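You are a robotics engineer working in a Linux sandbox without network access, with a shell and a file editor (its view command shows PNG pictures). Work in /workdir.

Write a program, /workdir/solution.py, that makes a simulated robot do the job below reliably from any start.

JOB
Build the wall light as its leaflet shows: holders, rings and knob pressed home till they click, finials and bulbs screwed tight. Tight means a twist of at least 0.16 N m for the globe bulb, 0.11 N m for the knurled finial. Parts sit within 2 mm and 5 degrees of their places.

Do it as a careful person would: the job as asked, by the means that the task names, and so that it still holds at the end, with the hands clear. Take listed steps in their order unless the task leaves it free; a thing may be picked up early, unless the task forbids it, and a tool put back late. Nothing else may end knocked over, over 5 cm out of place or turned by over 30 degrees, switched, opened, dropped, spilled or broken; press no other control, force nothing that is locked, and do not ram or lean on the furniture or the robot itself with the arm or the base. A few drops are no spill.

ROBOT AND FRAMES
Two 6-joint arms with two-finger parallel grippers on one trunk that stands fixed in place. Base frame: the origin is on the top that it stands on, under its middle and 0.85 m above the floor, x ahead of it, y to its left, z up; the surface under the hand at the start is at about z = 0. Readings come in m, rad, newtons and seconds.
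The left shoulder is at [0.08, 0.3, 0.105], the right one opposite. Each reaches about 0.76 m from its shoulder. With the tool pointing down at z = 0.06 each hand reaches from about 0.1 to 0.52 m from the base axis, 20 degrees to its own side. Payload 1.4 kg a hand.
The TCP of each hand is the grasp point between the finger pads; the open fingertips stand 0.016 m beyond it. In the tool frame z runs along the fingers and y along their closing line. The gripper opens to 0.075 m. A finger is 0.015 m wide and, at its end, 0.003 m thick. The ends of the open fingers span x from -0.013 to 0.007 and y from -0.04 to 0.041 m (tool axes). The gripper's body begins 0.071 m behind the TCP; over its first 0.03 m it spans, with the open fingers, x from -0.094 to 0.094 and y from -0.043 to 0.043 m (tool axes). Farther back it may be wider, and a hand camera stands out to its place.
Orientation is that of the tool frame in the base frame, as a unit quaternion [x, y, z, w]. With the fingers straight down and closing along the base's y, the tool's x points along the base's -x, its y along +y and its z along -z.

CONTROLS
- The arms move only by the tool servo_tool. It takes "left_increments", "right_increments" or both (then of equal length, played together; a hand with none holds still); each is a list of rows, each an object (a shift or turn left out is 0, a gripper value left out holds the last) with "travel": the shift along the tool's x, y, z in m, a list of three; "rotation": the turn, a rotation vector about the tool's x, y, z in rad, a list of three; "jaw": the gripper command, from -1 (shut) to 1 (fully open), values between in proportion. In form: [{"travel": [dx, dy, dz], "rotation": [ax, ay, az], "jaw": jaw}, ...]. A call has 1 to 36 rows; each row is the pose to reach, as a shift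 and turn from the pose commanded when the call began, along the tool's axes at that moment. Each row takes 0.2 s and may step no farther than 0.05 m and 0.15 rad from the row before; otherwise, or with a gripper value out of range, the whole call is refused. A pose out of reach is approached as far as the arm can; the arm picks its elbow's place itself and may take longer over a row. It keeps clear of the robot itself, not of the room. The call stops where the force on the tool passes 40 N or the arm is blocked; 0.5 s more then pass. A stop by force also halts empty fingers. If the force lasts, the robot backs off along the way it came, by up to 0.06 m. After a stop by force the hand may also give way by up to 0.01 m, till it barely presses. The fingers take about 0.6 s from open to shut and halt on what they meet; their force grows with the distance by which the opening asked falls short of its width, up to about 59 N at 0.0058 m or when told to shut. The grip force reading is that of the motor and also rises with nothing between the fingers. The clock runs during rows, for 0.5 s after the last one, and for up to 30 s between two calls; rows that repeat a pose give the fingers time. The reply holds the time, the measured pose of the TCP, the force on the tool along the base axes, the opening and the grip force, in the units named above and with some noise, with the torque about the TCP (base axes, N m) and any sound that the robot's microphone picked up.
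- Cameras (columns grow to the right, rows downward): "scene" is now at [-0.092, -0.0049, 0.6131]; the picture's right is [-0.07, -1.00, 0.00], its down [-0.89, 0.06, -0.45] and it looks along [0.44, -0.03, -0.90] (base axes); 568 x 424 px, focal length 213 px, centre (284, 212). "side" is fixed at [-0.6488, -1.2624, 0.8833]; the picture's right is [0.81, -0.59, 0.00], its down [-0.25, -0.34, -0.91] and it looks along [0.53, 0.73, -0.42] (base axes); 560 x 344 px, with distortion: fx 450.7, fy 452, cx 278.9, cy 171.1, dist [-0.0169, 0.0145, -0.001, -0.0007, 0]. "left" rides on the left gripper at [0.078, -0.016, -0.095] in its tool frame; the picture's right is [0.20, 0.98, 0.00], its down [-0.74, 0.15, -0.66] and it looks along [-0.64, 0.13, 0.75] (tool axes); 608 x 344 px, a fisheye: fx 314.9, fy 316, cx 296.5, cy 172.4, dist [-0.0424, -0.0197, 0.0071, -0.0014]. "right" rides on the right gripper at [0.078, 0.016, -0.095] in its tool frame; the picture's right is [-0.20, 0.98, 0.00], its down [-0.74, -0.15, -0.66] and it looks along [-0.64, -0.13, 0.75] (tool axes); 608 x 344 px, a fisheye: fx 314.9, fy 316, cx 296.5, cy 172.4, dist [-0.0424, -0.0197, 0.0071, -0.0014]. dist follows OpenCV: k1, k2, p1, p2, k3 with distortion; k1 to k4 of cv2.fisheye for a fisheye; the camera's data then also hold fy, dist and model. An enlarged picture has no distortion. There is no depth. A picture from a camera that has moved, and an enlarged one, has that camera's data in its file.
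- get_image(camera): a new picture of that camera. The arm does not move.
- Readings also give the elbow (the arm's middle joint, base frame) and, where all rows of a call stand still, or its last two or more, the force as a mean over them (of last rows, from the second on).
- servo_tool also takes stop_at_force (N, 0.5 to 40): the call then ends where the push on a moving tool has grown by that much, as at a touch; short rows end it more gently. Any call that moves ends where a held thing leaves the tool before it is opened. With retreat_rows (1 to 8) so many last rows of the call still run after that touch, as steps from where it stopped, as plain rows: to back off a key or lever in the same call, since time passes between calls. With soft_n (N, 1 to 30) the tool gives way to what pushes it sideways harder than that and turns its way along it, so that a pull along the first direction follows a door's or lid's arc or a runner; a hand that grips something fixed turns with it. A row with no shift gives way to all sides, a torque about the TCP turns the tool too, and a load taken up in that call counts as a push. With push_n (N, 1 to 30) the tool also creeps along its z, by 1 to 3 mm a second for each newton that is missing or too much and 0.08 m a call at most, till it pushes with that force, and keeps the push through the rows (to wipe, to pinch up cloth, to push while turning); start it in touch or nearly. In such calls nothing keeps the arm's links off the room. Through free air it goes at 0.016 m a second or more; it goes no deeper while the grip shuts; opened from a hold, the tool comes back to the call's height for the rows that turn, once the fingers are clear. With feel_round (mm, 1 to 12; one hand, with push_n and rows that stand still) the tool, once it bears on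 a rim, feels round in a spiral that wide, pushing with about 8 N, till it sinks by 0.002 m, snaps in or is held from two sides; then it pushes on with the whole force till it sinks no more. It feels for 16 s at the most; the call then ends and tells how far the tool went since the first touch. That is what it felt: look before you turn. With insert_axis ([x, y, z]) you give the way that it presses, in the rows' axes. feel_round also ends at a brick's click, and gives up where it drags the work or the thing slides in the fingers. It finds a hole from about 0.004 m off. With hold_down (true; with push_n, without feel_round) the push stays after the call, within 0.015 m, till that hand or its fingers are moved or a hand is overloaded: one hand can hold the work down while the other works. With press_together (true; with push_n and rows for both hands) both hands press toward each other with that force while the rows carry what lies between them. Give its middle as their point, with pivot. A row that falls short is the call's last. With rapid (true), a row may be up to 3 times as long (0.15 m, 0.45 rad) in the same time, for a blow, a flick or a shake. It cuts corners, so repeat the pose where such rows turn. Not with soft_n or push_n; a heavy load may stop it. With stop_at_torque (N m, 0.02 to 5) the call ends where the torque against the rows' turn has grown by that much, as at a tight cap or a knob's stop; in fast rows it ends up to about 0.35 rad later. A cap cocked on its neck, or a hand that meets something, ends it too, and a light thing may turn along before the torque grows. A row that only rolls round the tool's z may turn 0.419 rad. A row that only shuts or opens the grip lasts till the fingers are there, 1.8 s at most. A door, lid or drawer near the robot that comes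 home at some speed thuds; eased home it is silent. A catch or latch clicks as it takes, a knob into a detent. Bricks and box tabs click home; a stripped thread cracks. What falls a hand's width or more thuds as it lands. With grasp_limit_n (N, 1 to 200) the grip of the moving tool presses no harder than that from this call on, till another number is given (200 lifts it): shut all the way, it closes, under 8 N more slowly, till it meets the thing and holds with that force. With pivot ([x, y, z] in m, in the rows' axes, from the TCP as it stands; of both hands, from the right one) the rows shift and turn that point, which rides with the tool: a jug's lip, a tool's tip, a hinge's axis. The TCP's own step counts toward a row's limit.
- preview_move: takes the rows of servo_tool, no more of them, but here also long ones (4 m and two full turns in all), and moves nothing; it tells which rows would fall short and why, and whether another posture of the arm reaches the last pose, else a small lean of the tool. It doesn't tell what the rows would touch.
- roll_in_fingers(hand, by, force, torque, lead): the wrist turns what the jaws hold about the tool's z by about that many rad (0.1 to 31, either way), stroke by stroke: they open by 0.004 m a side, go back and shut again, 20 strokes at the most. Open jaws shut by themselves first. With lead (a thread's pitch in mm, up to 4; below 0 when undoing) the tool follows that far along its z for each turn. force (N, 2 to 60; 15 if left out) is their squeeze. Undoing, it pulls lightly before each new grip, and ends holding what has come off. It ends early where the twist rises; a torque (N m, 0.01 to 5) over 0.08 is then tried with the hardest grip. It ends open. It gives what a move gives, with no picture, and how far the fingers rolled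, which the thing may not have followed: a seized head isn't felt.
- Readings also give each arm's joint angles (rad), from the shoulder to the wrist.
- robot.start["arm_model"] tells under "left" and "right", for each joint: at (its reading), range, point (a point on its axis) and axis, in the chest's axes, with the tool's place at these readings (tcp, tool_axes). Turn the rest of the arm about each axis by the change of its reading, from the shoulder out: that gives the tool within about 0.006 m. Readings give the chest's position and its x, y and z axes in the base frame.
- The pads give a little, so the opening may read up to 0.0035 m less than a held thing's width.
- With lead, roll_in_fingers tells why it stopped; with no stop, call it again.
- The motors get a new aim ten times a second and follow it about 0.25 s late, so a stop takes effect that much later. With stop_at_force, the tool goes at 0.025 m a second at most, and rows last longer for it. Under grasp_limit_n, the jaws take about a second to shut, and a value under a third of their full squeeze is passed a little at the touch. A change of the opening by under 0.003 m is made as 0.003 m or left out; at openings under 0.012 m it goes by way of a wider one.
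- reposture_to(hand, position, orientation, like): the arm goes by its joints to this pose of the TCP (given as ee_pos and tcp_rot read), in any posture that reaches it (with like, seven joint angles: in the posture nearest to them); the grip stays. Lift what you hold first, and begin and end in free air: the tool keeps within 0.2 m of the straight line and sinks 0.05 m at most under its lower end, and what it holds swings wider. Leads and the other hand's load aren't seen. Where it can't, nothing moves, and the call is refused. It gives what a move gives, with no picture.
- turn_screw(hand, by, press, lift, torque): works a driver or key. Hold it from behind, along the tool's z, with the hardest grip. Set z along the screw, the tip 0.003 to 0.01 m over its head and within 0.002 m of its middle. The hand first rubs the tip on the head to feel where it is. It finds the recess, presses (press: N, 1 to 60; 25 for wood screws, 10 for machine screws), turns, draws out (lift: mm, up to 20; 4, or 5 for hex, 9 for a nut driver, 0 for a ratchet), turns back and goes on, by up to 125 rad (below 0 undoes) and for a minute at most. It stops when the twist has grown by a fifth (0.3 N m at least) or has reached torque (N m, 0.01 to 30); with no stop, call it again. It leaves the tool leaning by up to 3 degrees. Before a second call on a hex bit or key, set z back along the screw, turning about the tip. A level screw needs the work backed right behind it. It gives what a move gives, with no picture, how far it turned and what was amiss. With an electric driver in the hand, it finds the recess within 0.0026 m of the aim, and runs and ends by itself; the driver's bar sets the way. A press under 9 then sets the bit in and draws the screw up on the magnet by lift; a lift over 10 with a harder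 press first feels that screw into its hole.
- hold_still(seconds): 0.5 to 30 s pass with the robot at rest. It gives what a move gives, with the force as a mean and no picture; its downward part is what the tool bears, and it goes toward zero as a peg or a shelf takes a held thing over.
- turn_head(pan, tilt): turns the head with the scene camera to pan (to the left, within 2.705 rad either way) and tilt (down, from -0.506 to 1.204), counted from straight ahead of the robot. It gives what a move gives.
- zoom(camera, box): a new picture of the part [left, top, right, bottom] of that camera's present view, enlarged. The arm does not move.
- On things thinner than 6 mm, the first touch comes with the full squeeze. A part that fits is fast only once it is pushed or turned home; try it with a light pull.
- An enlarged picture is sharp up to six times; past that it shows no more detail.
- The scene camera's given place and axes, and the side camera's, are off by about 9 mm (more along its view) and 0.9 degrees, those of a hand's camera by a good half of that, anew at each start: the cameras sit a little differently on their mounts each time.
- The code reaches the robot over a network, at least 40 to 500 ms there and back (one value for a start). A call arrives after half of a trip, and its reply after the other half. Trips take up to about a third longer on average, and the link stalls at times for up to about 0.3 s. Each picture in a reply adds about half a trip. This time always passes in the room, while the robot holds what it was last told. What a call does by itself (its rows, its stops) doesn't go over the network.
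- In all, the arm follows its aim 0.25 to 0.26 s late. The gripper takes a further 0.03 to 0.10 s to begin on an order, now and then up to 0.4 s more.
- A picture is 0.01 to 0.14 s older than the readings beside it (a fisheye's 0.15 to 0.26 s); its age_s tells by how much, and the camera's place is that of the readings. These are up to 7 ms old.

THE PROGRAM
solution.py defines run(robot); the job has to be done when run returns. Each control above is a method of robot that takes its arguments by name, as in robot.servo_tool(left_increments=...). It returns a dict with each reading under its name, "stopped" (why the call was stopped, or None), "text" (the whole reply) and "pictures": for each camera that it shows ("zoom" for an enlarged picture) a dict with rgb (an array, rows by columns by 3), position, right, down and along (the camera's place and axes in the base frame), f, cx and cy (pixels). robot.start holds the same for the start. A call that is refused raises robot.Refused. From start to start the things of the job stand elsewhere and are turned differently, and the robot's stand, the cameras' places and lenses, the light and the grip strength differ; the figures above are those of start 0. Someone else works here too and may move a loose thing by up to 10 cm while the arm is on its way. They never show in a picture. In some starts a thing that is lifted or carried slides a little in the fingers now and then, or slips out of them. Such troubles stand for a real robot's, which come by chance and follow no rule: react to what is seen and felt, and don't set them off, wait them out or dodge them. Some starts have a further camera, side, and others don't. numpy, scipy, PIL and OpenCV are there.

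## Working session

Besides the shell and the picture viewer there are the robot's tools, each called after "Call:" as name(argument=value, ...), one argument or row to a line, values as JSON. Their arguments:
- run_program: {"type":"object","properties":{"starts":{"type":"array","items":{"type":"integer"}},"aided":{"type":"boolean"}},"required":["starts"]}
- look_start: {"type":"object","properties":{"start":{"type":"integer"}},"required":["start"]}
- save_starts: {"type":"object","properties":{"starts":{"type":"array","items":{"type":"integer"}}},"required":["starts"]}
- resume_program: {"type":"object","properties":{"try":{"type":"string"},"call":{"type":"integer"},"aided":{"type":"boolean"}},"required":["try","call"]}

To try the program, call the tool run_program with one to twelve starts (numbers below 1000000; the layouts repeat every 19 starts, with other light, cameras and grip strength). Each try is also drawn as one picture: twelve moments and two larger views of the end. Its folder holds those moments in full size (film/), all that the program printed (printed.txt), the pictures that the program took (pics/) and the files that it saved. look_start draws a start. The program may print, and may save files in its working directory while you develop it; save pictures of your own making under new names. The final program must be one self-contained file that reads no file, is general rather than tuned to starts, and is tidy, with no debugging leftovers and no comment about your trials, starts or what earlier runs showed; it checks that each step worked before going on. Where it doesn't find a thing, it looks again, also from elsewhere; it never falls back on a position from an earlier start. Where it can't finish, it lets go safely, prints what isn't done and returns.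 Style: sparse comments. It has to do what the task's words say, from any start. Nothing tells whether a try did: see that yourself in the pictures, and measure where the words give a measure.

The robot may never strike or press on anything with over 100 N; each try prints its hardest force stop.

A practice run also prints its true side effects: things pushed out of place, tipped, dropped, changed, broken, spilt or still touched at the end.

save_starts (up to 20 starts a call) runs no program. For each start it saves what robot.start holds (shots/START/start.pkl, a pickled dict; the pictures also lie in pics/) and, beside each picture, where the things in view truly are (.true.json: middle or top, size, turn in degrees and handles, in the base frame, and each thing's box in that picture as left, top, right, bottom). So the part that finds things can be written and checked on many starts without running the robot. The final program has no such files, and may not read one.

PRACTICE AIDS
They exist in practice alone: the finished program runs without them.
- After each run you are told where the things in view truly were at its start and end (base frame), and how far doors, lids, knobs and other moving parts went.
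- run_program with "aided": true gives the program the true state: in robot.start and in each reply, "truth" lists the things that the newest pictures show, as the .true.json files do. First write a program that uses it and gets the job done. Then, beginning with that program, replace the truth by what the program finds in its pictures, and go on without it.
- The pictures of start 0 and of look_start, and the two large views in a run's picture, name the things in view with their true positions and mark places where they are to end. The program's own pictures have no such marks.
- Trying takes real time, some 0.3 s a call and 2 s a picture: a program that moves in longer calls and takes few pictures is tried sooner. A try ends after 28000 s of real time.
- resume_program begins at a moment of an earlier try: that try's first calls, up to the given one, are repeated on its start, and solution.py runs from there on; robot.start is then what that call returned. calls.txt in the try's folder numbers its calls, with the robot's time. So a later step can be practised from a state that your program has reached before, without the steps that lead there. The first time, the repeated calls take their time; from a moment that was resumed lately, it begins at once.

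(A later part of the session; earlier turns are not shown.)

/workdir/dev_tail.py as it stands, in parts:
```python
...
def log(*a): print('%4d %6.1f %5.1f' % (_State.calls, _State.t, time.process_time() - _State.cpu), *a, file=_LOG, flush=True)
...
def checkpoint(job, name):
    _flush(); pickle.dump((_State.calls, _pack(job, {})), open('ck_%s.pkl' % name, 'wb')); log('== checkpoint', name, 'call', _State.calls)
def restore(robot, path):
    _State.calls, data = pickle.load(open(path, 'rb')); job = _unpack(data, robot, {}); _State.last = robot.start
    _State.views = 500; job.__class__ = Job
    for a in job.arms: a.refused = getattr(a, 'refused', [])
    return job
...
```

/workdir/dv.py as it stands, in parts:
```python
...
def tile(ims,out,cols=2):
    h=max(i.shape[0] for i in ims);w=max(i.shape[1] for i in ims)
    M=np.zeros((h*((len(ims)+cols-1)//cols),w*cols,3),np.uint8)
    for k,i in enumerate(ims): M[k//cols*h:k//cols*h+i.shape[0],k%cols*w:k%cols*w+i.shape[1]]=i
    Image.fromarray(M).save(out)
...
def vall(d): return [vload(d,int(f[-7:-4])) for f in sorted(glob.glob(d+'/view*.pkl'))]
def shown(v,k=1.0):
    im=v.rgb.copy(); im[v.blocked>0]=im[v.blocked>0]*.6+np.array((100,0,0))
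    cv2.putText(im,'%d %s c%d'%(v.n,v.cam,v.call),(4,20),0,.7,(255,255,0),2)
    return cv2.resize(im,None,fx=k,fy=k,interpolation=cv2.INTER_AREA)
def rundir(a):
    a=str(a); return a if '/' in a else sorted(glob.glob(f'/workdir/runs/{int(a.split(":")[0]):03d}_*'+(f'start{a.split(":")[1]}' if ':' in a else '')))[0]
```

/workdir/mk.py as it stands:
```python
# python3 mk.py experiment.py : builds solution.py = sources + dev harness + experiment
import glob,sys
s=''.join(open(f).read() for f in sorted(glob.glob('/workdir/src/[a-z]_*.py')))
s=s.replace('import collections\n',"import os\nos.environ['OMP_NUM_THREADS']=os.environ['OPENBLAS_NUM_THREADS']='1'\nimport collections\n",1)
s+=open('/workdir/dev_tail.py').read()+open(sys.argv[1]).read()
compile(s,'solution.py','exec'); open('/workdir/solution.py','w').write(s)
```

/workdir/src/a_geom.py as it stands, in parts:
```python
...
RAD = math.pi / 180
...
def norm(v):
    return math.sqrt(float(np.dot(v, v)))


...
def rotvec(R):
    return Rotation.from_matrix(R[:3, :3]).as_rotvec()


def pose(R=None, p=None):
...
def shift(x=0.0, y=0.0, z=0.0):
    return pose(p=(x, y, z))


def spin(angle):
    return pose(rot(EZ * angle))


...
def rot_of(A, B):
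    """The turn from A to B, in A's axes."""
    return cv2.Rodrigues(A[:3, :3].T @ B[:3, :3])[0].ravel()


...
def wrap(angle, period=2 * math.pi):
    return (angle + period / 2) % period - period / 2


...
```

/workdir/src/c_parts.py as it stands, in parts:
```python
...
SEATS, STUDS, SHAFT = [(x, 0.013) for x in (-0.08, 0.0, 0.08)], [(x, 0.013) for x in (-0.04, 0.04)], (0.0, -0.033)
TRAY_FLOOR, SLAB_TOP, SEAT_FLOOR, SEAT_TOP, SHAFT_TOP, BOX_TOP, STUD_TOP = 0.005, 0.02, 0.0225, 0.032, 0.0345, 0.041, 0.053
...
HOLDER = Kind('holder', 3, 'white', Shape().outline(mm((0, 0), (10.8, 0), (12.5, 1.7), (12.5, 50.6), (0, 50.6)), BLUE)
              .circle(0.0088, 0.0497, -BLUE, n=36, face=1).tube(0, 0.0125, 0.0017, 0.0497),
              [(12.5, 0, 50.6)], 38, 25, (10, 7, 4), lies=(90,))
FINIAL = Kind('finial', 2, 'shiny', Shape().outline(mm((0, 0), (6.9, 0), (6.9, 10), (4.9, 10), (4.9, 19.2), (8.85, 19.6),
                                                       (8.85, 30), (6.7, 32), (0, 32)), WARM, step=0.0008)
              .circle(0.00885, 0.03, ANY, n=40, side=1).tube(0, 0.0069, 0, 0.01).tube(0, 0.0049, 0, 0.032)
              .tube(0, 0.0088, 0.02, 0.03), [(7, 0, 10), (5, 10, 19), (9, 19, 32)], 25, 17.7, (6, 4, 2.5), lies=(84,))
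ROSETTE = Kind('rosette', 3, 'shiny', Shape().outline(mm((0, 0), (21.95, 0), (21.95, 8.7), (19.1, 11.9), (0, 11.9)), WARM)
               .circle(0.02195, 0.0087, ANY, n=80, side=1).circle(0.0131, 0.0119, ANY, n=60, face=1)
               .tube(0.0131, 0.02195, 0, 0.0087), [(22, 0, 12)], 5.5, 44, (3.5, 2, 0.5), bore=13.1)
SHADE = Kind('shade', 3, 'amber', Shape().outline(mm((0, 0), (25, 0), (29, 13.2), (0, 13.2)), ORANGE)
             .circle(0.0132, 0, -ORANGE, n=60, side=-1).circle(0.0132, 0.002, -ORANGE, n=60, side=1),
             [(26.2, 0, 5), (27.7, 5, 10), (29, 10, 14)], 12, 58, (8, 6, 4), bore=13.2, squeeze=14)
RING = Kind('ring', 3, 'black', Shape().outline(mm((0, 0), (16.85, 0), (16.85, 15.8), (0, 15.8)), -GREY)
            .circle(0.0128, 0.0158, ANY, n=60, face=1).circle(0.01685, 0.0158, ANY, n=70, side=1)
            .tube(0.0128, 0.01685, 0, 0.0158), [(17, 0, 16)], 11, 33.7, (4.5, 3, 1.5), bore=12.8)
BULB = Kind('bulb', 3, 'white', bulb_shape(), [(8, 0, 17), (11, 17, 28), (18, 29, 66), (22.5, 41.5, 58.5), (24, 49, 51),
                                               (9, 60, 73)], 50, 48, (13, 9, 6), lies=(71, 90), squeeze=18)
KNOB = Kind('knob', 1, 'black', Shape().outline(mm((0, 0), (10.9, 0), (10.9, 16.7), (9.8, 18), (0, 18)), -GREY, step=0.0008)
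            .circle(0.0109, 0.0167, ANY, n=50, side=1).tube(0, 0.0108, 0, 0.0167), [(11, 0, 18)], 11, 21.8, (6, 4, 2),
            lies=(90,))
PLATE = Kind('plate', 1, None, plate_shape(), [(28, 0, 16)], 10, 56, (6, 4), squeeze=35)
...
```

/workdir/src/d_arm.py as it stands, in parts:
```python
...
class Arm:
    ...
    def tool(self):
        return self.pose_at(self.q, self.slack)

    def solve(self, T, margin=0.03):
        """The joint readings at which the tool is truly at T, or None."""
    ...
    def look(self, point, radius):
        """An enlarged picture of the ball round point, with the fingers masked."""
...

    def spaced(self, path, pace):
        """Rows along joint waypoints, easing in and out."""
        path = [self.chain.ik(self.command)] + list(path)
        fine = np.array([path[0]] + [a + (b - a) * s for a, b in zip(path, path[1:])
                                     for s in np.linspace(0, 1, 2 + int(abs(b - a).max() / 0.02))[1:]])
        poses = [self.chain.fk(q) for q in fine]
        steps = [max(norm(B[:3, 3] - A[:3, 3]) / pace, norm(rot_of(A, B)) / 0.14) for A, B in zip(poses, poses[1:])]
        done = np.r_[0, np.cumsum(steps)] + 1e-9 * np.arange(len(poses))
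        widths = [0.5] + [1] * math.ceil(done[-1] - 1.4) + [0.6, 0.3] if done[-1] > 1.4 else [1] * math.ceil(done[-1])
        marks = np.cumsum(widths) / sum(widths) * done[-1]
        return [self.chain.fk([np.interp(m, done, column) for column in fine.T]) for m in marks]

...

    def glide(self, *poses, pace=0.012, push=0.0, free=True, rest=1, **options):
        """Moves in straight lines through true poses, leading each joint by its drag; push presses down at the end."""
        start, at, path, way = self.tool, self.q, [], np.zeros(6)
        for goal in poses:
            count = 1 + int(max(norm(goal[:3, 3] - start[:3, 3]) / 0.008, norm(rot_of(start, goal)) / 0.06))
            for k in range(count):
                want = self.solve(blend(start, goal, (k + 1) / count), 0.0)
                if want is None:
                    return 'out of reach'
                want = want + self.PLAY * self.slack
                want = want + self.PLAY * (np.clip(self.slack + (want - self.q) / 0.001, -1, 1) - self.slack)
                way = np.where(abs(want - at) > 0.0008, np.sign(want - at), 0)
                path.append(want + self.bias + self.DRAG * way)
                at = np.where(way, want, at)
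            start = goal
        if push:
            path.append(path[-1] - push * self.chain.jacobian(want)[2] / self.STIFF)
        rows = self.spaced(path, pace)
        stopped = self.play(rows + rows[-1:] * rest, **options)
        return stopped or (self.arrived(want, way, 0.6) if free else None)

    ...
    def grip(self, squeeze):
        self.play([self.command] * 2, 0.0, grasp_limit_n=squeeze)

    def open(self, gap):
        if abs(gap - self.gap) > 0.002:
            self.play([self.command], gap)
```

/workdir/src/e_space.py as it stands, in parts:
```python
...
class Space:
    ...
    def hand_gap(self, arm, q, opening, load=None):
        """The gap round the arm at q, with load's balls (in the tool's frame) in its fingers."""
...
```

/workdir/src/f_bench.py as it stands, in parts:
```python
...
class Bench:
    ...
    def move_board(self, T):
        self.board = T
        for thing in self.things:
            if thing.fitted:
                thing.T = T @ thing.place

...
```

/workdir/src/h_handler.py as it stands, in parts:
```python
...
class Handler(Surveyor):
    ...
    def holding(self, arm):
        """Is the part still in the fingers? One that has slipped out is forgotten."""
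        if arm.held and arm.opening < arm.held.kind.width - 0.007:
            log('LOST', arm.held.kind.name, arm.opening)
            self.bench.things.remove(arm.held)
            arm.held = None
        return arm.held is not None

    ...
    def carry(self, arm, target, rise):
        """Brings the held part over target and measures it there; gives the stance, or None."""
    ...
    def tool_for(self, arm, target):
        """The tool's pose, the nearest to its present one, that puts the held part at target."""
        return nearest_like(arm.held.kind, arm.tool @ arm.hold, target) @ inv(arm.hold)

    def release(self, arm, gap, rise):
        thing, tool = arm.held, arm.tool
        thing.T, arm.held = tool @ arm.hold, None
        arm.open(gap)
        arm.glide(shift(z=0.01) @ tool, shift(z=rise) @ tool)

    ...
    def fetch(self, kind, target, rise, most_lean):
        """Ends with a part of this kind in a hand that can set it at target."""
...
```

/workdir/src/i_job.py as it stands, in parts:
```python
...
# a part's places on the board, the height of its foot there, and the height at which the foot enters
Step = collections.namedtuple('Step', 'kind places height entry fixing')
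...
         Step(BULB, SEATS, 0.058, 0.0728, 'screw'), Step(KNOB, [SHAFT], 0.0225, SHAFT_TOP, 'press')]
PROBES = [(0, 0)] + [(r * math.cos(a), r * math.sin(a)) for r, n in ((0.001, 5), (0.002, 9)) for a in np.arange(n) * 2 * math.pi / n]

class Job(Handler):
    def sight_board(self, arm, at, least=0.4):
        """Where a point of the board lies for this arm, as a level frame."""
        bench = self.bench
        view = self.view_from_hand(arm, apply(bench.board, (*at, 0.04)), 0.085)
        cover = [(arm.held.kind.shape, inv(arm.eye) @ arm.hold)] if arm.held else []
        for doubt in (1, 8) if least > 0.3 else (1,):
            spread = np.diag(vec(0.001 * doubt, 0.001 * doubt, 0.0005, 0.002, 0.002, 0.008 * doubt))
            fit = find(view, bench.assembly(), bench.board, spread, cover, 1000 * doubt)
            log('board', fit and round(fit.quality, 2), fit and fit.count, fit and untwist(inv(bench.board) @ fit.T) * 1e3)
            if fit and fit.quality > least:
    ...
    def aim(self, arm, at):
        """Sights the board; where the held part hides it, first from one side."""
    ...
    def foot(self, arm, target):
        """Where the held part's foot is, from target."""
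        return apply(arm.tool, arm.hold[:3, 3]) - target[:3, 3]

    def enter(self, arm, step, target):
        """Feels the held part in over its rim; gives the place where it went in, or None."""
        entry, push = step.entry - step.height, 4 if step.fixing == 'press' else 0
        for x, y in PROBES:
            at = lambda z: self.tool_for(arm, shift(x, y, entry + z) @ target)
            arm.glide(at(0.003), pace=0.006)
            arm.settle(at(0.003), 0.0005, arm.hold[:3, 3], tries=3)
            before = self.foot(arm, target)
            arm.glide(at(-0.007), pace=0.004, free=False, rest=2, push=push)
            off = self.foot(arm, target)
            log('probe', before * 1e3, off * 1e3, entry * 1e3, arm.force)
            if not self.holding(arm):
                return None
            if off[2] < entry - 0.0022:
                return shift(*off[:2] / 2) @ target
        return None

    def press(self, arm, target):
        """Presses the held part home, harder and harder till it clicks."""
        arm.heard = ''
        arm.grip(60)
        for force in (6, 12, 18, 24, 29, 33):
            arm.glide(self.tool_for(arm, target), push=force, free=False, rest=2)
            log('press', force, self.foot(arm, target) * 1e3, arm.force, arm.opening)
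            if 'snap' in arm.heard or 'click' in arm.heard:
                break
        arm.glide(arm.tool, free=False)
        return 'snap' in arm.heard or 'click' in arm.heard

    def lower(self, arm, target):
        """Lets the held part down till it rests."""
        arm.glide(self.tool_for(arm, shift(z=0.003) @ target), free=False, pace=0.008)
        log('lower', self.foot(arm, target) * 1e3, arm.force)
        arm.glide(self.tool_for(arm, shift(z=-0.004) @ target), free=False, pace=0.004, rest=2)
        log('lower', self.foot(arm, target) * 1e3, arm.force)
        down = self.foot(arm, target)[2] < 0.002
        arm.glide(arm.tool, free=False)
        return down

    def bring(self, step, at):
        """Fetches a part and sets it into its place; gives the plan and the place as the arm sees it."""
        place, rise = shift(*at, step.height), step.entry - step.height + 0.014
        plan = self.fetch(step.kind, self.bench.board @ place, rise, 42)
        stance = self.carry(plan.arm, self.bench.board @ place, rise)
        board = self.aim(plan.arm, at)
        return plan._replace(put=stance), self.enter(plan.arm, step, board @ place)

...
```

Call:
resume_program(
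  try="023_start11",
  call=394,
)

```text
start 11: the program ran to its end; ended at 779 s after 43 calls; force stops 0; side effects: vlight finial is still touched; picture: runs/024_start11/film.png
truly, at the start (base frame, m): light backboard middle [0.283, 0.189, 0.027], turned 37.0 degrees; rosette middle [0.305, 0.405, 0.011], turned -90.0 degrees; amber shade middle [0.238, -0.024, 0.012], turned -90.0 degrees; rosette middle [0.305, 0.483, 0.011], turned -90.0 degrees; amber shade middle [0.243, -0.125, 0.012], turned -5.0 degrees; rosette middle [0.305, 0.561, 0.011], turned -90.0 degrees; amber shade middle [0.238, -0.2, 0.012], turned -90.0 degrees; cover plate middle [0.408, 0.49, 0.013], turned -90.0 degrees; lamp holder middle [0.106, 0.531, 0.013], turned -166.0 degrees; shade ring middle [0.318, -0.024, 0.013], turned -90.0 degrees; globe bulb middle [0.377, -0.002, 0.028], turned -86.0 degrees; lamp holder middle [0.077, 0.599, 0.013], turned -41.0 degrees; shade ring middle [0.311, -0.118, 0.013], turned 96.0 degrees; globe bulb middle [0.396, -0.108, 0.042], turned -90.0 degrees; lamp holder middle [0.235, 0.518, 0.031], turned -90.0 degrees; shade ring middle [0.318, -0.184, 0.013], turned -90.0 degrees
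truly, at the end (base frame, m): light backboard middle [0.283, 0.189, 0.027], turned 37.0 degrees; rosette middle [0.305, 0.405, 0.011], turned -90.0 degrees; amber shade middle [0.238, -0.024, 0.012], turned -90.0 degrees; rosette middle [0.305, 0.483, 0.011], turned -90.0 degrees; amber shade middle [0.243, -0.125, 0.012], turned -5.0 degrees; rosette middle [0.305, 0.561, 0.011], turned -90.0 degrees; amber shade middle [0.238, -0.2, 0.012], turned -90.0 degrees; cover plate middle [0.275, 0.199, 0.036], turned -143.0 degrees; lamp holder middle [0.212, 0.15, 0.048], turned 113.0 degrees; shade ring middle [0.318, -0.024, 0.013], turned -90.0 degrees; globe bulb middle [0.377, -0.002, 0.028], turned -86.0 degrees; lamp holder middle [0.339, 0.248, 0.048], turned 173.0 degrees; shade ring middle [0.311, -0.118, 0.013], turned 96.0 degrees; globe bulb middle [0.396, -0.108, 0.042], turned -90.0 degrees; lamp holder middle [0.275, 0.199, 0.048], turned -158.0 degrees; shade ring middle [0.318, -0.184, 0.013], turned -90.0 degrees
```

```bash
cd /workdir && cut -c1-260 runs/024_start11/log.txt | head -80
```

```text
 395  688.2   0.2 1620 None [-0.01  1.23  1.86] [ 2.2 -1.6  1.4] [0.01 0.1  0.  ] 0.0167 yaw 209.6771875990276
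 398  697.2   0.2 == checkpoint s0 call 398
 399  706.2   0.2 1829 None [1.05 2.04 1.05] [ 1.6 -1.8  1.9] [0.05 0.03 0.05] 0.0169 yaw 209.7806236346724
 402  715.3   0.3 == checkpoint s1 call 402
 403  724.9   0.3 2039 None [-0.12  1.09 -0.51] [ 0.6 -1.1  1.3] [0.06 0.1  0.07] 0.0167 yaw 209.32075486561976
 406  734.0   0.4 == checkpoint s2 call 406
 407  742.5   0.4    * servo_tool stopped in row 24 (left hand): the torque grew by the amount asked; the commanded pose is now the measured one ['stopped in row 24 (left hand): the torque grew by the amount asked; the commanded pose is now the measured one']
 408  743.2   0.4 2202 stopped in row 24 (left hand): the torque grew by the amount asked; the commanded pose is now the measured one [-0.67 -3.74 -1.15] [ 1.4  0.8 -1.6] [0.09 0.17 0.05] 0.0165 yaw 163.32876245493506
 408  743.2   0.4 == checkpoint tight call 408
 410  743.2   0.7 board 0.63 301 [-0.74  0.47  0.03  4.45  4.   -4.83]
 412  746.0   0.7 1 None [-0.81 -3.38 -1.24] [-2.9 -2.6  3. ] [-0.06 -0.14  0.2 ] 0.0163 yaw 0.6133771954997087 lag -32.584136642827445
 413  747.4   0.7 2 None [-0.72 -3.41 -1.27] [-1.3 -2.5  4.6] [-0.02 -0.23  0.26] 0.0163 yaw 1.6426427716590126 lag -46.85774703680734
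 414  748.7   0.7 3 None [-0.98 -3.79 -1.13] [ 0.3 -3.1  2.5] [ 0.   -0.18  0.25] 0.0163 yaw 3.93303742622075 lag -40.04458589528292
 415  750.1   0.8 4 None [-1.08 -3.9  -1.16] [ 0.8 -3.   3.1] [-0.1  -0.28  0.27] 0.0163 yaw 5.722762774408437 lag -41.112563222983844
 416  751.4   0.8 5 None [-1.25 -3.86 -1.14] [ 2.7 -2.4  2.2] [-0.15 -0.02  0.25] 0.0163 yaw 7.811469697399758 lag -41.23075862290526
 417  752.8   0.8 6 None [-1.32 -3.71 -1.21] [-0.8 -2.6  2.3] [-0.15 -0.21  0.28] 0.0165 yaw 9.691485102289505 lag -42.60405436170278
 418  754.1   0.8 7 None [-1.51 -3.82 -1.19] [ 2.4 -1.6  0.4] [-0.11 -0.02  0.33] 0.0165 yaw 11.409440499339382 lag -49.18010342086077
 419  755.5   0.8 8 None [-1.24 -3.19 -1.65] [-0.1 -3.3  3.3] [-0.03 -0.15  0.34] 0.0165 yaw 13.41789547464549 lag -46.19555698318667
 420  756.9   0.8 9 None [-1.47 -3.59 -1.33] [ 1.8 -2.2  2.1] [-0.13 -0.06  0.31] 0.0165 yaw 15.76498474279569 lag -43.51490105049738
 421  758.2   0.8 10 None [-1.31 -3.27 -1.38] [ 0.7 -3.8  5.4] [-0.09 -0.16  0.3 ] 0.0165 yaw 17.602044450199998 lag -44.62814104270829
 422  759.6   0.8 11 None [-1.33 -3.1  -1.4 ] [ 1.6 -1.5  2.4] [-0.08 -0.06  0.22] 0.0165 yaw 20.034517653478332 lag -39.58354326764968
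 423  760.9   0.8 12 None [-1.41 -2.37 -1.45] [ 1.  -3.4  2.4] [ 0.04 -0.15  0.21] 0.0165 yaw 22.01341812943528 lag -37.03189726948231
 424  762.3   0.8 13 None [-1.61 -2.28 -1.21] [ 0.2 -2.5  2.6] [-0.11 -0.2   0.18] 0.0165 yaw 24.347250128304495 lag -31.54671982303503
 425  763.6   0.8 14 None [-1.82 -2.31 -1.28] [-0.2 -1.3  1.5] [ 0.02 -0.02  0.26] 0.0165 yaw 26.205323628484223 lag -33.37822058204476
 426  765.0   0.8 15 None [-2.05 -2.58 -1.37] [ 1.3 -1.   1.3] [-0.2  -0.19  0.2 ] 0.0165 yaw 28.142743159610717 lag -39.99282597967646
 427  766.4   0.8 16 None [-1.8  -2.13 -1.53] [-1.  -3.2  2.3] [-0.11 -0.25  0.27] 0.0165 yaw 29.604528655887663 lag -47.658753601193425
 428  767.7   0.8 17 None [-1.81 -2.12 -1.52] [-0.1 -3.6  2.2] [-0.08 -0.12  0.3 ] 0.0165 yaw 31.612025205760887 lag -46.91233184125876
 429  769.1   0.8 18 None [-1.92 -2.16 -1.58] [-1.7 -3.4  1.9] [-0.19 -0.19  0.32] 0.0165 yaw 33.38850109269907 lag -50.41216367511092
 430  770.5   0.8 19 None [-2.03 -2.2  -1.52] [-0.9 -4.8  1.7] [-0.12 -0.19  0.35] 0.0165 yaw 35.46355225215996 lag -48.79091056983964
 431  771.9   0.8 20 None [-2.04 -2.23 -1.54] [-0.7 -2.4  1.5] [-0.26 -0.16  0.38] 0.0165 yaw 37.31907823171298 lag -49.97859575163166
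 432  773.3   0.8 21 None [-2.1  -1.97 -1.56] [ 0.7 -2.7  2.1] [-0.21  0.04  0.37] 0.0165 yaw 39.577954257818845 lag -44.019921348721795
 433  774.6   0.8 22 None [-2.35 -2.02 -1.63] [ 1.3 -2.4  3.6] [0.   0.13 0.33] 0.0165 yaw 41.50500621888739 lag -47.301975348404746
 434  776.0   0.8 23 None [-2.34 -1.91 -1.61] [-0.3 -1.   4.1] [-0.25  0.    0.32] 0.0165 yaw 43.69659622464408 lag -43.9768328774035
 435  777.3   0.8 24 None [-2.39 -1.92 -1.66] [ 0.8 -1.2  1.8] [-0.23  0.07  0.29] 0.0165 yaw 45.700762041773515 lag -44.209805568294456
 436  778.7   0.8 25 None [-2.56 -1.69 -1.67] [ 0.6 -1.7  1.3] [-0.12  0.03  0.29] 0.0165 yaw 48.241408218449976 lag -35.281643434812
 437  778.7   1.0 board 0.79 316 [ 1.22 -0.15  0.1   2.02 -2.    1.89]
 437  778.7   1.0 end
```

```bash
cd /workdir
python3 - <<'E'
p='src/i_job.py'; s=open(p).read()
s=s.replace("if off[2] < entry - 0.0022:","if off[2] < entry - 0.0017:")
a=s.index("    def bring(self")
s=s[:a]+'''    def sweep(self, arm, tool, target, gap):
        """How far the hand can turn from tool round the upright through target: forward (clockwise) and back."""
        space, ends = self.bench.space(arm, [arm.held]), []
        for step in (-0.1, 0.1):
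            angle, last = 0.0, arm.solve(tool, 0.0)
            while last is not None:
                q = arm.solve(shift(z=-0.003) @ swung(tool, target, angle + step), 0.05)
                if q is None or abs(q - last).max() > 0.35 or space.hand_gap(arm, q, gap) < 0.001:
                    break
                angle, last = angle + step, q
            ends.append(angle)
        return ends

    def swing(self, arm, tool, target, end, drop=0.0, **options):
        """Turns the hand round the upright through target to end, counted from tool; tells what stopped it."""
        start = self.turn_of(arm, tool, end)
        level = shift(z=arm.tool[2, 3] - tool[2, 3] - drop) @ tool
        angles = np.linspace(start, end, 2 + int(abs(end - start) / 0.2))[1:]
        return arm.glide(*(swung(level, target, a) for a in angles), free=False, **options)

    def turn_of(self, arm, tool, near):
        turn = rotvec(arm.tool[:3, :3] @ tool[:3, :3].T)[2]
        arm.turn += wrap(turn - arm.turn)
        return arm.turn

    def bring(self, step, at):
        """Fetches a part and sets it into its place; gives the plan and the place as the arm sees it."""
        place, rise = shift(*at, step.height), step.entry - step.height + 0.014
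        plan = self.fetch(step.kind, self.bench.board @ place, rise, step.lean)
        stance = self.carry(plan.arm, self.bench.board @ place, rise)
        board = self.aim(plan.arm, at)
        return plan._replace(put=stance), self.enter(plan.arm, step, board @ place)

    def fit(self, step, at):
        plan, target = self.bring(step, at)
        arm, thing = plan.arm, plan.thing
        done = self.press(arm, target) if step.fixing == 'press' else self.lower(arm, target)
        log('DONE' if done else 'FAILED', step.kind.name, at)
        self.release(arm, plan.put.gap, step.entry - step.height + 0.014)
        thing.place = shift(*at, step.height)
        self.bench.move_board(self.bench.board)
        return done
'''
open(p,'w').write(s)
E
ls start0/pics
```

```text
000_left.json
000_left.png
000_right.json
000_right.png
000_scene.json
000_scene.png
000_side.json
000_side.png
```

```bash
cd /workdir && python3 - <<'E'
p='src/i_job.py'; s=open(p).read()
a=s.index("    def swing(self"); b=s.index("    def bring(self")
s=s[:a]+'''    def swing(self, arm, tool, target, start, end, height, **options):
        """Turns the hand from one angle to another with the part at this height; gives the stop and the angle reached."""
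        angles = np.linspace(start, end, 2 + int(abs(end - start) / 0.2))[1:]
        stopped = arm.glide(*(swung(shift(z=height) @ tool, target, a) for a in angles), free=False, **options)
        middle = (start + end) / 2
        return stopped, middle + wrap(rotvec(arm.tool[:3, :3] @ tool[:3, :3].T)[2] - middle)

    def screw(self, arm, step, target):
        """Turns the held part in, stroke by stroke; True where it came tight at its depth."""
        kind, tool, angle, turned, firm = step.kind, self.tool_for(arm, target), 0.0, 0.0, False
        gap, height = min(0.075, kind.width + 0.01), lambda: max(self.foot(arm, target)[2], 0.0)
        low, high = self.sweep(arm, tool, target, gap)
        log('sweep', low, high)
        for _ in range(60):
            if angle - low < 0.4:
                level = height()
                arm.open(gap)
                stopped, angle = self.swing(arm, tool, target, angle, high, level, turn=0.28, rapid=True)
                high = angle - 0.1 if stopped else high
                log('back', stopped, self.foot(arm, target) * 1e3, angle - high)
            arm.grip(60 if firm else kind.squeeze)
            if not self.holding(arm):
                return False
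            if firm:
                stopped, reached = self.swing(arm, tool, target, angle, angle - 0.35, height() - 0.002, turn=0.02, stop_at_torque=0.2)
            else:
                stopped, reached = self.swing(arm, tool, target, angle, low, height() - 0.002, stop_at_torque=0.15)
            turned, angle = turned + angle - reached, reached
            log('stroke', round(turned / RAD), firm, (stopped or '')[:50], self.foot(arm, target) * 1e3, arm.torque, arm.opening)
            tight = 'torque' in (stopped or '') or firm and arm.torque[2] > 0.2
            if tight and firm:
                return height() < 0.002
            firm, low = tight, angle if stopped and not tight else low
        return False

'''+s[b:]
s=s.replace("'kind places height entry fixing'","'kind places height entry fixing lean'")
s=s.replace("""STEPS = [Step(HOLDER, SEATS, 0.0222, SEAT_TOP, 'press'), Step(PLATE, SEATS[1:2], 0.028, 0.0585, None),
         Step(FINIAL, STUDS, 0.044, STUD_TOP, 'screw'), Step(ROSETTE, SEATS, 0.044, 0.0728, None),
         Step(SHADE, SEATS, 0.056, 0.0728, None), Step(RING, SEATS, 0.058, 0.0728, 'press'),
         Step(BULB, SEATS, 0.058, 0.0728, 'screw'), Step(KNOB, [SHAFT], 0.0225, SHAFT_TOP, 'press')]""",
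"""STEPS = [Step(HOLDER, SEATS, 0.0222, SEAT_TOP, 'press', 18), Step(PLATE, SEATS[1:2], 0.028, 0.0585, 'lower', 24),
         Step(FINIAL, STUDS, 0.044, STUD_TOP, 'screw', 12), Step(ROSETTE, SEATS, 0.044, 0.0728, 'lower', 24),
         Step(SHADE, SEATS, 0.056, 0.0728, 'lower', 24), Step(RING, SEATS, 0.058, 0.0728, 'press', 24),
         Step(BULB, SEATS, 0.058, 0.0728, 'screw', 42), Step(KNOB, [SHAFT], 0.0225, SHAFT_TOP, 'press', 18)]""")
s=s.replace("done = self.press(arm, target) if step.fixing == 'press' else self.lower(arm, target)","done = getattr(self, step.fixing)(arm, step, target)")
s=s.replace("def press(self, arm, target)","def press(self, arm, step, target)").replace("def lower(self, arm, target)","def lower(self, arm, step, target)")
s=s.replace("\n\nclass Job(Handler):","""

def swung(T, about, angle):
    return pose(p=about[:3, 3]) @ spin(angle) @ pose(p=-about[:3, 3]) @ T


class Job(Handler):""")
s=s.replace("""        self.bench.move_board(self.bench.board)
        return done""","""        self.bench.move_board(self.bench.board)
        arm.look(thing.centre, 0.05)
        return done""")
open(p,'w').write(s)
p='src/d_arm.py'; s=open(p).read()
s=s.replace("def spaced(self, path, pace):","def spaced(self, path, pace, turn=0.14):").replace("norm(rot_of(A, B)) / 0.14)","norm(rot_of(A, B)) / turn)")
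s=s.replace("def glide(self, *poses, pace=0.012, push=0.0,","def glide(self, *poses, pace=0.012, turn=0.14, push=0.0,").replace("rows = self.spaced(path, pace)","rows = self.spaced(path, pace, turn)")
open(p,'w').write(s)
E
cat > ex/f4.py <<'E'
def develop(robot):
    job = restore(robot, '/workdir/runs/024_start11/ck_tight.pkl')
    arm = job.arms[0]; thing = arm.held
    job.release(arm, 0.03, 0.03)
    thing.place = shift(*STUDS[0], 0.044); job.bench.move_board(job.bench.board)
    job.fit(STEPS[2], STUDS[1]); checkpoint(job, 'finials')
    for k in (3, 4, 5):
        for n, at in enumerate(SEATS):
            job.fit(STEPS[k], at); checkpoint(job, '%s%d' % (STEPS[k].kind.name, n))
E
python3 mk.py ex/f4.py
```

```text
(no output)
```

Call:
resume_program(
  try="024_start11",
  call=408,
)

```text
start 11: the program ran to its end; ended at 1270 s after 282 calls; force stops 0; side effects: none; picture: runs/025_start11/film.png
truly, at the start (base frame, m): light backboard middle [0.283, 0.189, 0.027], turned 37.0 degrees; rosette middle [0.305, 0.405, 0.011], turned -90.0 degrees; amber shade middle [0.238, -0.024, 0.012], turned -90.0 degrees; rosette middle [0.305, 0.483, 0.011], turned -90.0 degrees; amber shade middle [0.243, -0.125, 0.012], turned -5.0 degrees; rosette middle [0.305, 0.561, 0.011], turned -90.0 degrees; amber shade middle [0.238, -0.2, 0.012], turned -90.0 degrees; cover plate middle [0.408, 0.49, 0.013], turned -90.0 degrees; lamp holder middle [0.106, 0.531, 0.013], turned -166.0 degrees; shade ring middle [0.318, -0.024, 0.013], turned -90.0 degrees; globe bulb middle [0.377, -0.002, 0.028], turned -86.0 degrees; lamp holder middle [0.077, 0.599, 0.013], turned -41.0 degrees; shade ring middle [0.311, -0.118, 0.013], turned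 96.0 degrees; globe bulb middle [0.396, -0.108, 0.042], turned -90.0 degrees; lamp holder middle [0.235, 0.518, 0.031], turned -90.0 degrees; shade ring middle [0.318, -0.184, 0.013], turned -90.0 degrees
truly, at the end (base frame, m): light backboard middle [0.283, 0.189, 0.027], turned 37.0 degrees; rosette middle [0.339, 0.247, 0.05], turned -113.0 degrees; amber shade middle [0.211, 0.151, 0.063], turned -25.0 degrees; rosette middle [0.276, 0.199, 0.05], turned -83.0 degrees; amber shade middle [0.275, 0.2, 0.063], turned -42.0 degrees; rosette middle [0.212, 0.151, 0.05], turned 128.0 degrees; amber shade middle [0.34, 0.248, 0.063], turned -24.0 degrees; cover plate middle [0.275, 0.199, 0.036], turned -143.0 degrees; lamp holder middle [0.212, 0.151, 0.048], turned 113.0 degrees; shade ring middle [0.212, 0.151, 0.067], turned -23.0 degrees; globe bulb middle [0.377, -0.002, 0.028], turned -85.0 degrees; lamp holder middle [0.339, 0.248, 0.048], turned 173.0 degrees; shade ring middle [0.275, 0.199, 0.067], turned 133.0 degrees; globe bulb middle [0.396, -0.108, 0.042], turned -90.0 degrees; lamp holder middle [0.275, 0.199, 0.048], turned -158.0 degrees; shade ring middle [0.339, 0.248, 0.067], turned -38.0 degrees
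```

```bash
cd /workdir; cut -c1-200 runs/025_start11/log.txt | sed 's/np.float64//g' | head -150
```

```text
 410  745.9   2.5 plan finial left  cost 1.93 [244.94 406.64  13.57] lean 48 1.046584993412807 0.027700000000000002 0.5002489910512384 0.0337 [100.  591.6   0. ]
 412  751.2   2.9 refind finial [(0.67), (0.7)] [-0.19 -1.45  1.59] [-0.29  0.95  0.12] True
 414  758.2   3.2 refind finial [(0.65)] [-0.   -0.09 -1.01] [-0.28  0.95  0.14] True
 417  762.4   3.2 at part None [-0.31 -0.54 -0.38] [-0.7 -1.4  1. ]
 418  763.9   3.2 gripped 0.0169 28.1 [-0.21 -0.59 -1.28]
 421  769.7   3.4 held finial 0.47 66 [ 0.4   0.16 -1.16  1.35 43.28 -1.49]
 421  769.7   3.7 held finial 0.57 80 [ 0.35  0.17 -1.16  3.5  66.1  -3.88]
 424  774.3   3.7 set down [1.35 2.93 1.49] [-0.4  0.   3.8]
 426  777.0   3.7 plan finial left direct cost 0.06 [101.38 594.63  25.  ] lean 0 0.0018432010065719644 0.0337 0.06214567828571585 0.0337 [295.05 231.33  44.  ]
 428  779.8   4.0 refind finial [(0.65)] [-0.18 -0.91  0.4 ] [ 0. -0.  1.] True
 432  784.7   4.0 at part None [0.09 0.1  0.15] [-0.5 -0.5  0.2]
 433  786.5   4.0 gripped 0.0167 27.9 [-0.09 -0.75 -2.26]
 436  792.1   4.2 held finial 0.62 54 [-1.56  0.05 -2.59  0.27 -3.73  0.  ]
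 438  793.4   4.3 held finial 0.63 55 [ 0.15 -0.08 -0.21 -3.3  -1.39 -0.02]
 439  793.4   4.6 board 0.78 382 [-0.41  0.36 -0.59  2.9   2.14 -1.51]
 441  797.6   4.6 probe [ 0.13  0.29 12.14] [0.09 0.2  5.62] 9.000000000000002 [ 0.2 -1.   4.8]
 441  797.6   4.6 sweep -2.800000000000001 1.4000000000000001
 443  808.4   4.6 stroke 160 False  [0.34 1.62 5.47] [-0.18 -0.06  0.06] 0.0167
 445  813.5   4.6 back None [0.96 0.6  5.28] -0.00045598696100968006
 447  827.2   4.7 stroke 400 False  [-0.59  0.58  4.38] [0.06 0.13 0.05] 0.0167
 449  832.2   4.7 back None [1.05 1.66 4.57] -0.0020749673918369904
 451  845.3   4.8 stroke 640 False  [-0.83  0.43  3.33] [-0.11  0.06  0.01] 0.0167
 453  850.6   4.8 back None [-0.5   1.32  3.42] -0.0019806836698348373
 455  863.3   4.8 stroke 880 False  [-1.18  0.24  2.6 ] [-0.1  -0.21  0.06] 0.0165
 457  868.5   4.9 back None [0.53 1.92 2.62] 0.0007121400597938088
 459  882.4   4.9 stroke 1121 False  [-1.26 -0.46  2.01] [-0.12 -0.02  0.01] 0.0165
 461  887.5   5.0 back None [0.12 1.16 2.28] -0.002094881572379359
 463  901.5   5.0 stroke 1361 False  [-1.05 -0.05  1.76] [-0.11 -0.03  0.05] 0.0167
 465  906.6   5.0 back None [-0.99  2.17  1.43] -0.002018424435785926
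 467  920.6   5.1 stroke 1600 False  [-1.86 -0.66  0.96] [-0.16 -0.1   0.02] 0.0165
 469  925.7   5.1 back None [0.59 1.71 1.42] -0.0020565819947993003
 471  939.1   5.2 stroke 1840 False  [-1.28 -0.06  0.5 ] [-0.18 -0.07  0.  ] 0.0167
 473  944.2   5.2 back None [0.86 1.36 1.21] 0.0022495062487106754
 475  959.4   5.3 stroke 2081 False  [-0.87  0.25  0.42] [0.07 0.06 0.05] 0.0167
 477  964.5   5.3 back None [-0.07  0.8   0.42] -0.0005234599941139617
 479  971.3   5.3    * servo_tool stopped in row 13 (left hand): the torque grew by the amount asked; the commanded pose is now the measured one ['stopped in row 13 (left hand): the torque grew by the
 480  972.0   5.3 stroke 2170 False stopped in row 13 (left hand): the torque grew by  [ 3.25  1.17 -0.55] [ 0.09  0.03 -0.02] 0.0165
 482  975.9   5.3    * servo_tool stopped in row 6 (left hand): the torque grew by the amount asked; the commanded pose is now the measured one ['stopped in row 6 (left hand): the torque grew by the a
 483  976.6   5.3 stroke 2173 True stopped in row 6 (left hand): the torque grew by t [ 3.21  0.89 -0.55] [ 0.    0.02 -0.01] 0.0165
 483  976.6   5.3 DONE finial (0.04, 0.013)
 486  979.1   5.4 == checkpoint finials call 486
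 486  979.1   5.5 plan rosette left direct cost 0.08 [292.26 569.45  10.14] lean 0 0.001078764423313649 0.06 0.07861535439929337 0.06 [199.21 158.65  44.  ]
 488  982.7   5.7 refind rosette [(0.97)] [ 0.58 -0.77 -0.35] [0. 0. 1.] True
 491  986.5   5.7 at part None [-0.14 -0.18 -1.2 ] [2.3 0.3 1.9]
 492  988.2   5.7 gripped 0.0418 28.2 [-0.27 -0.34 -2.11]
 495  995.4   5.9 held rosette 0.81 130 [ 0.11  0.01 -1.82 -2.68 -0.34  0.  ]
 496  995.4   6.2 board 0.7 362 [ 0.2  -0.11 -0.21  1.05  2.55 -3.17]
 499 1000.6   6.2 probe [ 0.16  0.44 31.59] [-0.35 -0.4  21.25] 28.800000000000008 [-0.4  0.8  0.9]
 500 1002.2   6.2 lower [ 0.41 -0.94  3.76] [0.3 0.2 0.2]
 501 1003.9   6.2 lower [ 0.52 -0.72  1.07] [ 1.4 -2.   6.7]
 502 1004.9   6.2 DONE rosette (-0.08, 0.013)
 505 1007.8   6.3 == checkpoint rosette0 call 505
 505 1007.8   6.4 plan rosette left direct cost 0.10 [291.51 491.53   9.24] lean 0 0.006688792643382068 0.06 0.09612420288523134 0.06 [263.28 207.16  44.  ]
 507 1013.0   6.6 refind rosette [(0.97)] [ 1.19 -0.83  1.17] [0. 0. 1.] True
 511 1017.9   6.6 at part None [-0.17 -0.48 -0.22] [1.9 0.7 1.1]
 512 1019.5   6.6 gripped 0.0429 28.0 [-0.32 -0.3  -0.63]
 515 1024.5   6.8 held rosette 0.95 156 [-0.43  0.04 -0.71 -1.9  -2.51 -0.  ]
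 516 1024.5   7.1 board 0.55 444 [ 0.34 -0.14 -0.83  5.25 -1.09  3.09]
 521 1031.1   7.1 probe [-0.51 -0.34 31.79] [ 0.4  -0.17 21.94] 28.800000000000008 [ 0.3 -0.4  0.4]
 522 1032.8   7.1 lower [ 0.22 -0.03  3.6 ] [0.6 0.3 2.8]
 523 1034.6   7.1 lower [ 0.01 -0.47  1.29] [ 1.2 -0.7  6.8]
 524 1035.6   7.1 DONE rosette (0.0, 0.013)
 527 1038.5   7.2 == checkpoint rosette1 call 527
 527 1038.5   7.2 plan rosette left direct cost 0.02 [291.48 413.07   9.03] lean 0 0.008845962905634358 0.06 0.0067731699414386205 0.06 [327.4  255.41  44.  ]
 529 1041.6   7.4 refind rosette [(0.92)] [ 1.3  -0.36  1.79] [ 0. -0.  1.] True
 533 1046.1   7.4 at part None [ 0.13 -0.03  0.55] [1.  0.2 2.3]
 534 1047.8   7.4 gripped 0.0418 27.4 [-0.41 -0.13 -0.56]
 537 1052.2   7.6 held rosette 0.66 108 [-1.33  0.13 -1.05 -2.08  3.71 -0.01]
 538 1052.2   7.9 board 0.62 383 [-0.86  0.73 -0.72  3.44  4.01 -2.07]
 540 1056.5   7.9 probe [-0.13 -0.   32.86] [ 0.72 -0.11 22.29] 28.800000000000008 [1.1 0.5 1. ]
 541 1058.0   7.9 lower [0.48 0.   3.73] [-0.1  0.8  2.3]
 542 1059.8   7.9 lower [-0.51 -0.11  0.22] [2.6 0.  6.2]
 543 1060.7   7.9 DONE rosette (0.08, 0.013)
 546 1063.7   7.9 == checkpoint rosette2 call 546
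 546 1063.7   8.9 plan shade left direct cost 0.08 [225.07 -15.73  11.35] lean 0 0.003040075814784469 0.07400000000000001 0.07736504169374858 0.07400000000000001 [199.09 158.77  56.  ]
 548 1067.9   9.0 refind shade [(0.61)] [ 0.72 -0.05  0.02] [-0.  0.  1.] True
 554 1074.2   9.1 at part None [ 0.42 -0.99  1.49] [ 0.4 -1.8  1.8]
 556 1077.3   9.1 gripped 0.057 13.6 [ 0.45 -0.59  0.75]
 559 1082.5   9.2 held shade 0.49 85 [ -0.29   0.05  -0.45  -0.51 -12.82   0.  ]
 559 1082.5   9.6 held shade 0.49 85 [ -0.28   0.04  -0.48  -0.35 -12.38   0.  ]
 560 1082.5   9.9 board 0.44 394 [-0.06 -0.39  0.28  4.35  0.77  2.76]
 563 1087.7   9.9 probe [ 0.06  0.18 19.44] [-0.03  0.24 11.01] 16.8 [0.5 0.1 1. ]
 564 1088.6   9.9 lower [0.15 0.17 3.43] [-0.8 -0.2  0.9]
 565 1090.4   9.9 lower [-0.49  0.25 -0.37] [0.6 0.2 5. ]
 566 1091.3   9.9 DONE shade (-0.08, 0.013)
 569 1094.1  10.0 == checkpoint shade0 call 569
 569 1094.1  10.8 plan shade left direct cost 0.24 [ 230.43 -116.98   10.52] lean 0 0.1875154263444027 0.07400000000000001 0.05030343977161329 0.07400000000000001 [263.2  206.54  56.  ]
 571 1097.7  10.9 refind shade [(0.76)] [0.36 0.66 0.19] [-0. -0.  1.] True
 574 1101.5  10.9 at part None [-0.37 -0.15 -1.66] [ 3.8 -5.4  1.4]
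 576 1104.7  10.9 gripped 0.0561 14.2 [ 0.37 -1.35  2.41]
 579 1110.1  11.1 held shade 0.53 91 [-0.09  0.36  1.38  2.92 10.97  0.01]
 580 1110.1  11.5 board 0.46 562 [ 0.07  0.23 -0.36  0.84  3.39  0.32]
 583 1115.2  11.5 probe [ 0.41  0.28 19.72] [ 0.4   0.35 10.66] 16.8 [0.1 0.3 0.9]
 584 1116.2  11.5 lower [0.49 0.06 3.87] [-0.3  0.6  1.9]
 585 1117.9  11.5 lower [0.08 0.06 1.36] [ 2.4 -0.6  5.3]
 586 1118.9  11.5 DONE shade (0.0, 0.013)
 589 1121.6  11.6 == checkpoint shade1 call 589
 589 1121.6  11.9 plan shade left direct cost 0.52 [ 224.65 -191.79   11.5 ] lean 18 0.1289981419843301 0.07400000000000001 0.0810277991504403 0.07400000000000001 [326.91 255.31  56.  ]
 591 1125.7  12.1 refind shade [(0.65)] [ 0.49 -0.97 -1.31] [0. 0. 1.] True
 598 1132.4  12.1 at part None [ 0.23 -0.21  2.58] [ 1.7 -6.3  1.6]
 601 1136.1  12.1 gripped 0.0554 12.9 [ 0.51 -1.68  0.43]
 603 1140.3  12.3 held shade 0.64 105 [ 0.2   0.15  0.47  0.1   1.14 -0.03]
 604 1140.3  12.6 board 0.49 412 [ 0.22 -0.01 -0.79  0.83  0.67  0.53]
 606 1144.6  12.7 probe [-0.37  0.14 20.62] [ 0.64 -0.13 11.22] 16.8 [ 0.9 -0.6  1.3]
 607 1145.5  12.7 lower [-0.24  0.04  4.13] [-0.2  0.   1.2]
 608 1147.3  12.7 lower [0.54 0.23 1.18] [ 0.6 -0.9  5.9]
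 609 1148.3  12.7 DONE shade (0.08, 0.013)
 612 1151.0  12.7 == checkpoint shade2 call 612
 612 1151.0  16.2 plan ring left direct cost 1.10 [305.12 -15.77  11.89] lean 0 0.10927607592755433 0.0497 0.688863221114899 0.0497 [199.88 158.43  58.  ]
 614 1159.0  16.5 refind ring [(0.68)] [-0.56  0.44 -0.35] [ 0. -0.  1.] True
 618 1164.1  16.5 at part None [ 0.14  0.33 -0.15] [ 1.8 -2.   2.1]
 619 1165.9  16.5 gripped 0.033 27.8 [ 0.08  0.37 -0.18]
 622 1171.5  16.8 held ring 0.57 82 [ 0.22  0.06 -0.94  1.69  3.35 -0.  ]
 623 1171.5  17.2 board 0.5 575 [-0.32  0.74 -0.59  1.11  2.74 -0.66]
 628 1178.4  17.2 probe [-0.11 -0.05 18.31] [ 0.19 -0.76  4.17] 14.8 [-0.4 -0.7  4.1]
 630 1180.5  17.2 press 6 [ 0.07 -0.48  3.24] [ 1.6 -1.1  9.6] 0.033
 631 1182.2  17.2 press 12 [ 0.14 -0.46  3.07] [-0.2 -0.7 16.1] 0.033
 632 1184.2  17.2    * servo_tool None ['heard: snap']
 632 1184.2  17.2 press 18 [-0.29 -0.55  1.95] [-0.6 -1.5 20.8] 0.033
 633 1185.8  17.2 DONE ring (-0.08, 0.013)
 636 1188.5  17.3 == checkpoint ring0 call 636
 636 1188.5  18.8 plan ring left direct cost 1.31 [ 297.96 -109.73   11.67] lean 12 0.03249985274928667 0.0497 1.0681364448310766 0.0397 [262.94 207.38  58.  ]
 638 1193.3  19.1 refind ring [(0.59), (0.58)] [-0.28  0.02  0.38] [ 0. -0.  1.] True
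 642 1197.8  19.1 at part None [-0.44 -0.11 -4.06] [ 3.5 -5.2  1.1]
 643 1199.6  20.6 plan ring left direct cost 1.31 [ 297.67 -109.71   12.04] lean 12 0.031567473375644084 0.0497 1.0681364448310766 0.0397 [262.94 207.38  58.  ]
 645 1203.1  20.8 refind ring [(0.54), (0.55)] [-0.17 -0.24  0.32] [ 0. -0.  1.] True
 649 1207.6  20.9 at part None [0.13 0.17 1.34] [ 0.8 -0.4 -0.2]
 650 1209.4  20.9 gripped 0.0328 27.1 [ 0.53  0.11 -0.05]
 653 1214.4  21.1 held ring 0.6 87 [-0.08  0.12 -0.38  0.92 -5.4  -0.2 ]
 654 1214.4  21.6 board 0.42 661 [ 0.17 -0.57 -0.21  0.57 -3.45  1.02]
 659 1221.4  21.6 probe [ 0.37  0.12 18.51] [-0.75 -0.25  3.36] 14.8 [0.4 1.4 2.5]
 661 1223.7  21.6 press 6 [0.08 0.01 2.44] [ 3.  -2.1  7.9] 0.0328
 662 1225.5  21.6 press 12 [ 0.14 -0.08  2.1 ] [-1.3 -0.9 15.3] 0.0328
 663 1227.7  21.6 press 18 [ 0.06 -0.05  1.5 ] [-0.8 -0.7 20.4] 0.0328
 664 1230.2  21.6    * servo_tool None ['heard: snap']
 664 1230.2  21.6 press 24 [-2.07  0.75 -2.31] [-1.3 -0.9 23.1] 0.0328
 665 1232.0  21.6 DONE ring (0.0, 0.013)
 668 1234.7  21.6 == checkpoint ring1 call 668
 668 1234.7  22.1 plan ring left direct cost 1.58 [ 304.81 -175.69   11.65] lean 24 0.13439363404724908 0.0497 1.0278348509711024 0.0397 [326.88 255.43  58.  ]
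 670 1238.8  22.4 refind ring [(0.73)] [ 0.28 -0.45 -0.5 ] [ 0. -0.  1.] True
 673 1242.8  22.4 at part None [-0.2   0.35 -1.82] [ 2.4 -3.8  2.3]
 676 1246.1  22.4 gripped 0.033 27.4 [ 0.53 -1.7  -0.49]
 679 1251.7  22.7 held ring 0.74 107 [ 1.56  0.03 -0.45  0.09  0.74 -0.04]
 680 1251.7  23.1 board 0.41 389 [ 0.33 -0.67 -0.53  0.35  1.77  6.35]
 682 1256.8  23.1 probe [-0.22 -0.08 18.37] [-1.41 -0.15  3.73] 14.8 [-0.3 -0.7  3.3]
 684 1259.7  23.1 press 6 [-0.2  -0.14  2.98] [-0.8  1.5  8.6] 0.033
 685 1262.0  23.1 press 12 [-0.25  0.05  2.75] [-1.7  0.  14.4] 0.033
 686 1264.8  23.1    * servo_tool None ['heard: snap']
 686 1264.8  23.1 press 18 [-2.01  0.28 -0.72] [-0.2  0.4 18.4] 0.033
 687 1266.9  23.1 DONE ring (0.08, 0.013)
```

```bash
cd /workdir && sed -i 's/Step(RING, SEATS, 0.058,/Step(RING, SEATS, 0.059,/' src/i_job.py; tail -3 runs/025_start11/log.txt; python3 - <<'E'
exec(open('/workdir/dv.py').read())
vs=vall(rundir(25)); print([(v.n,v.call) for v in vs if v.call in (486,505,569,636,690,615,621,622,623,559,560)])
tile([shown(v,.6) for v in vs if v.call in (486,505,569,636,690,622,623,559,560)],'tmp/a.png',5)
E
```

```text
 687 1266.9  23.1 DONE ring (0.08, 0.013)
 690 1270.0  23.2 == checkpoint ring2 call 690
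 690 1270.0  23.2 end
[(507, 486), (511, 505), (521, 559), (522, 560), (523, 569), (533, 622), (534, 623), (535, 636), (544, 690)]
```

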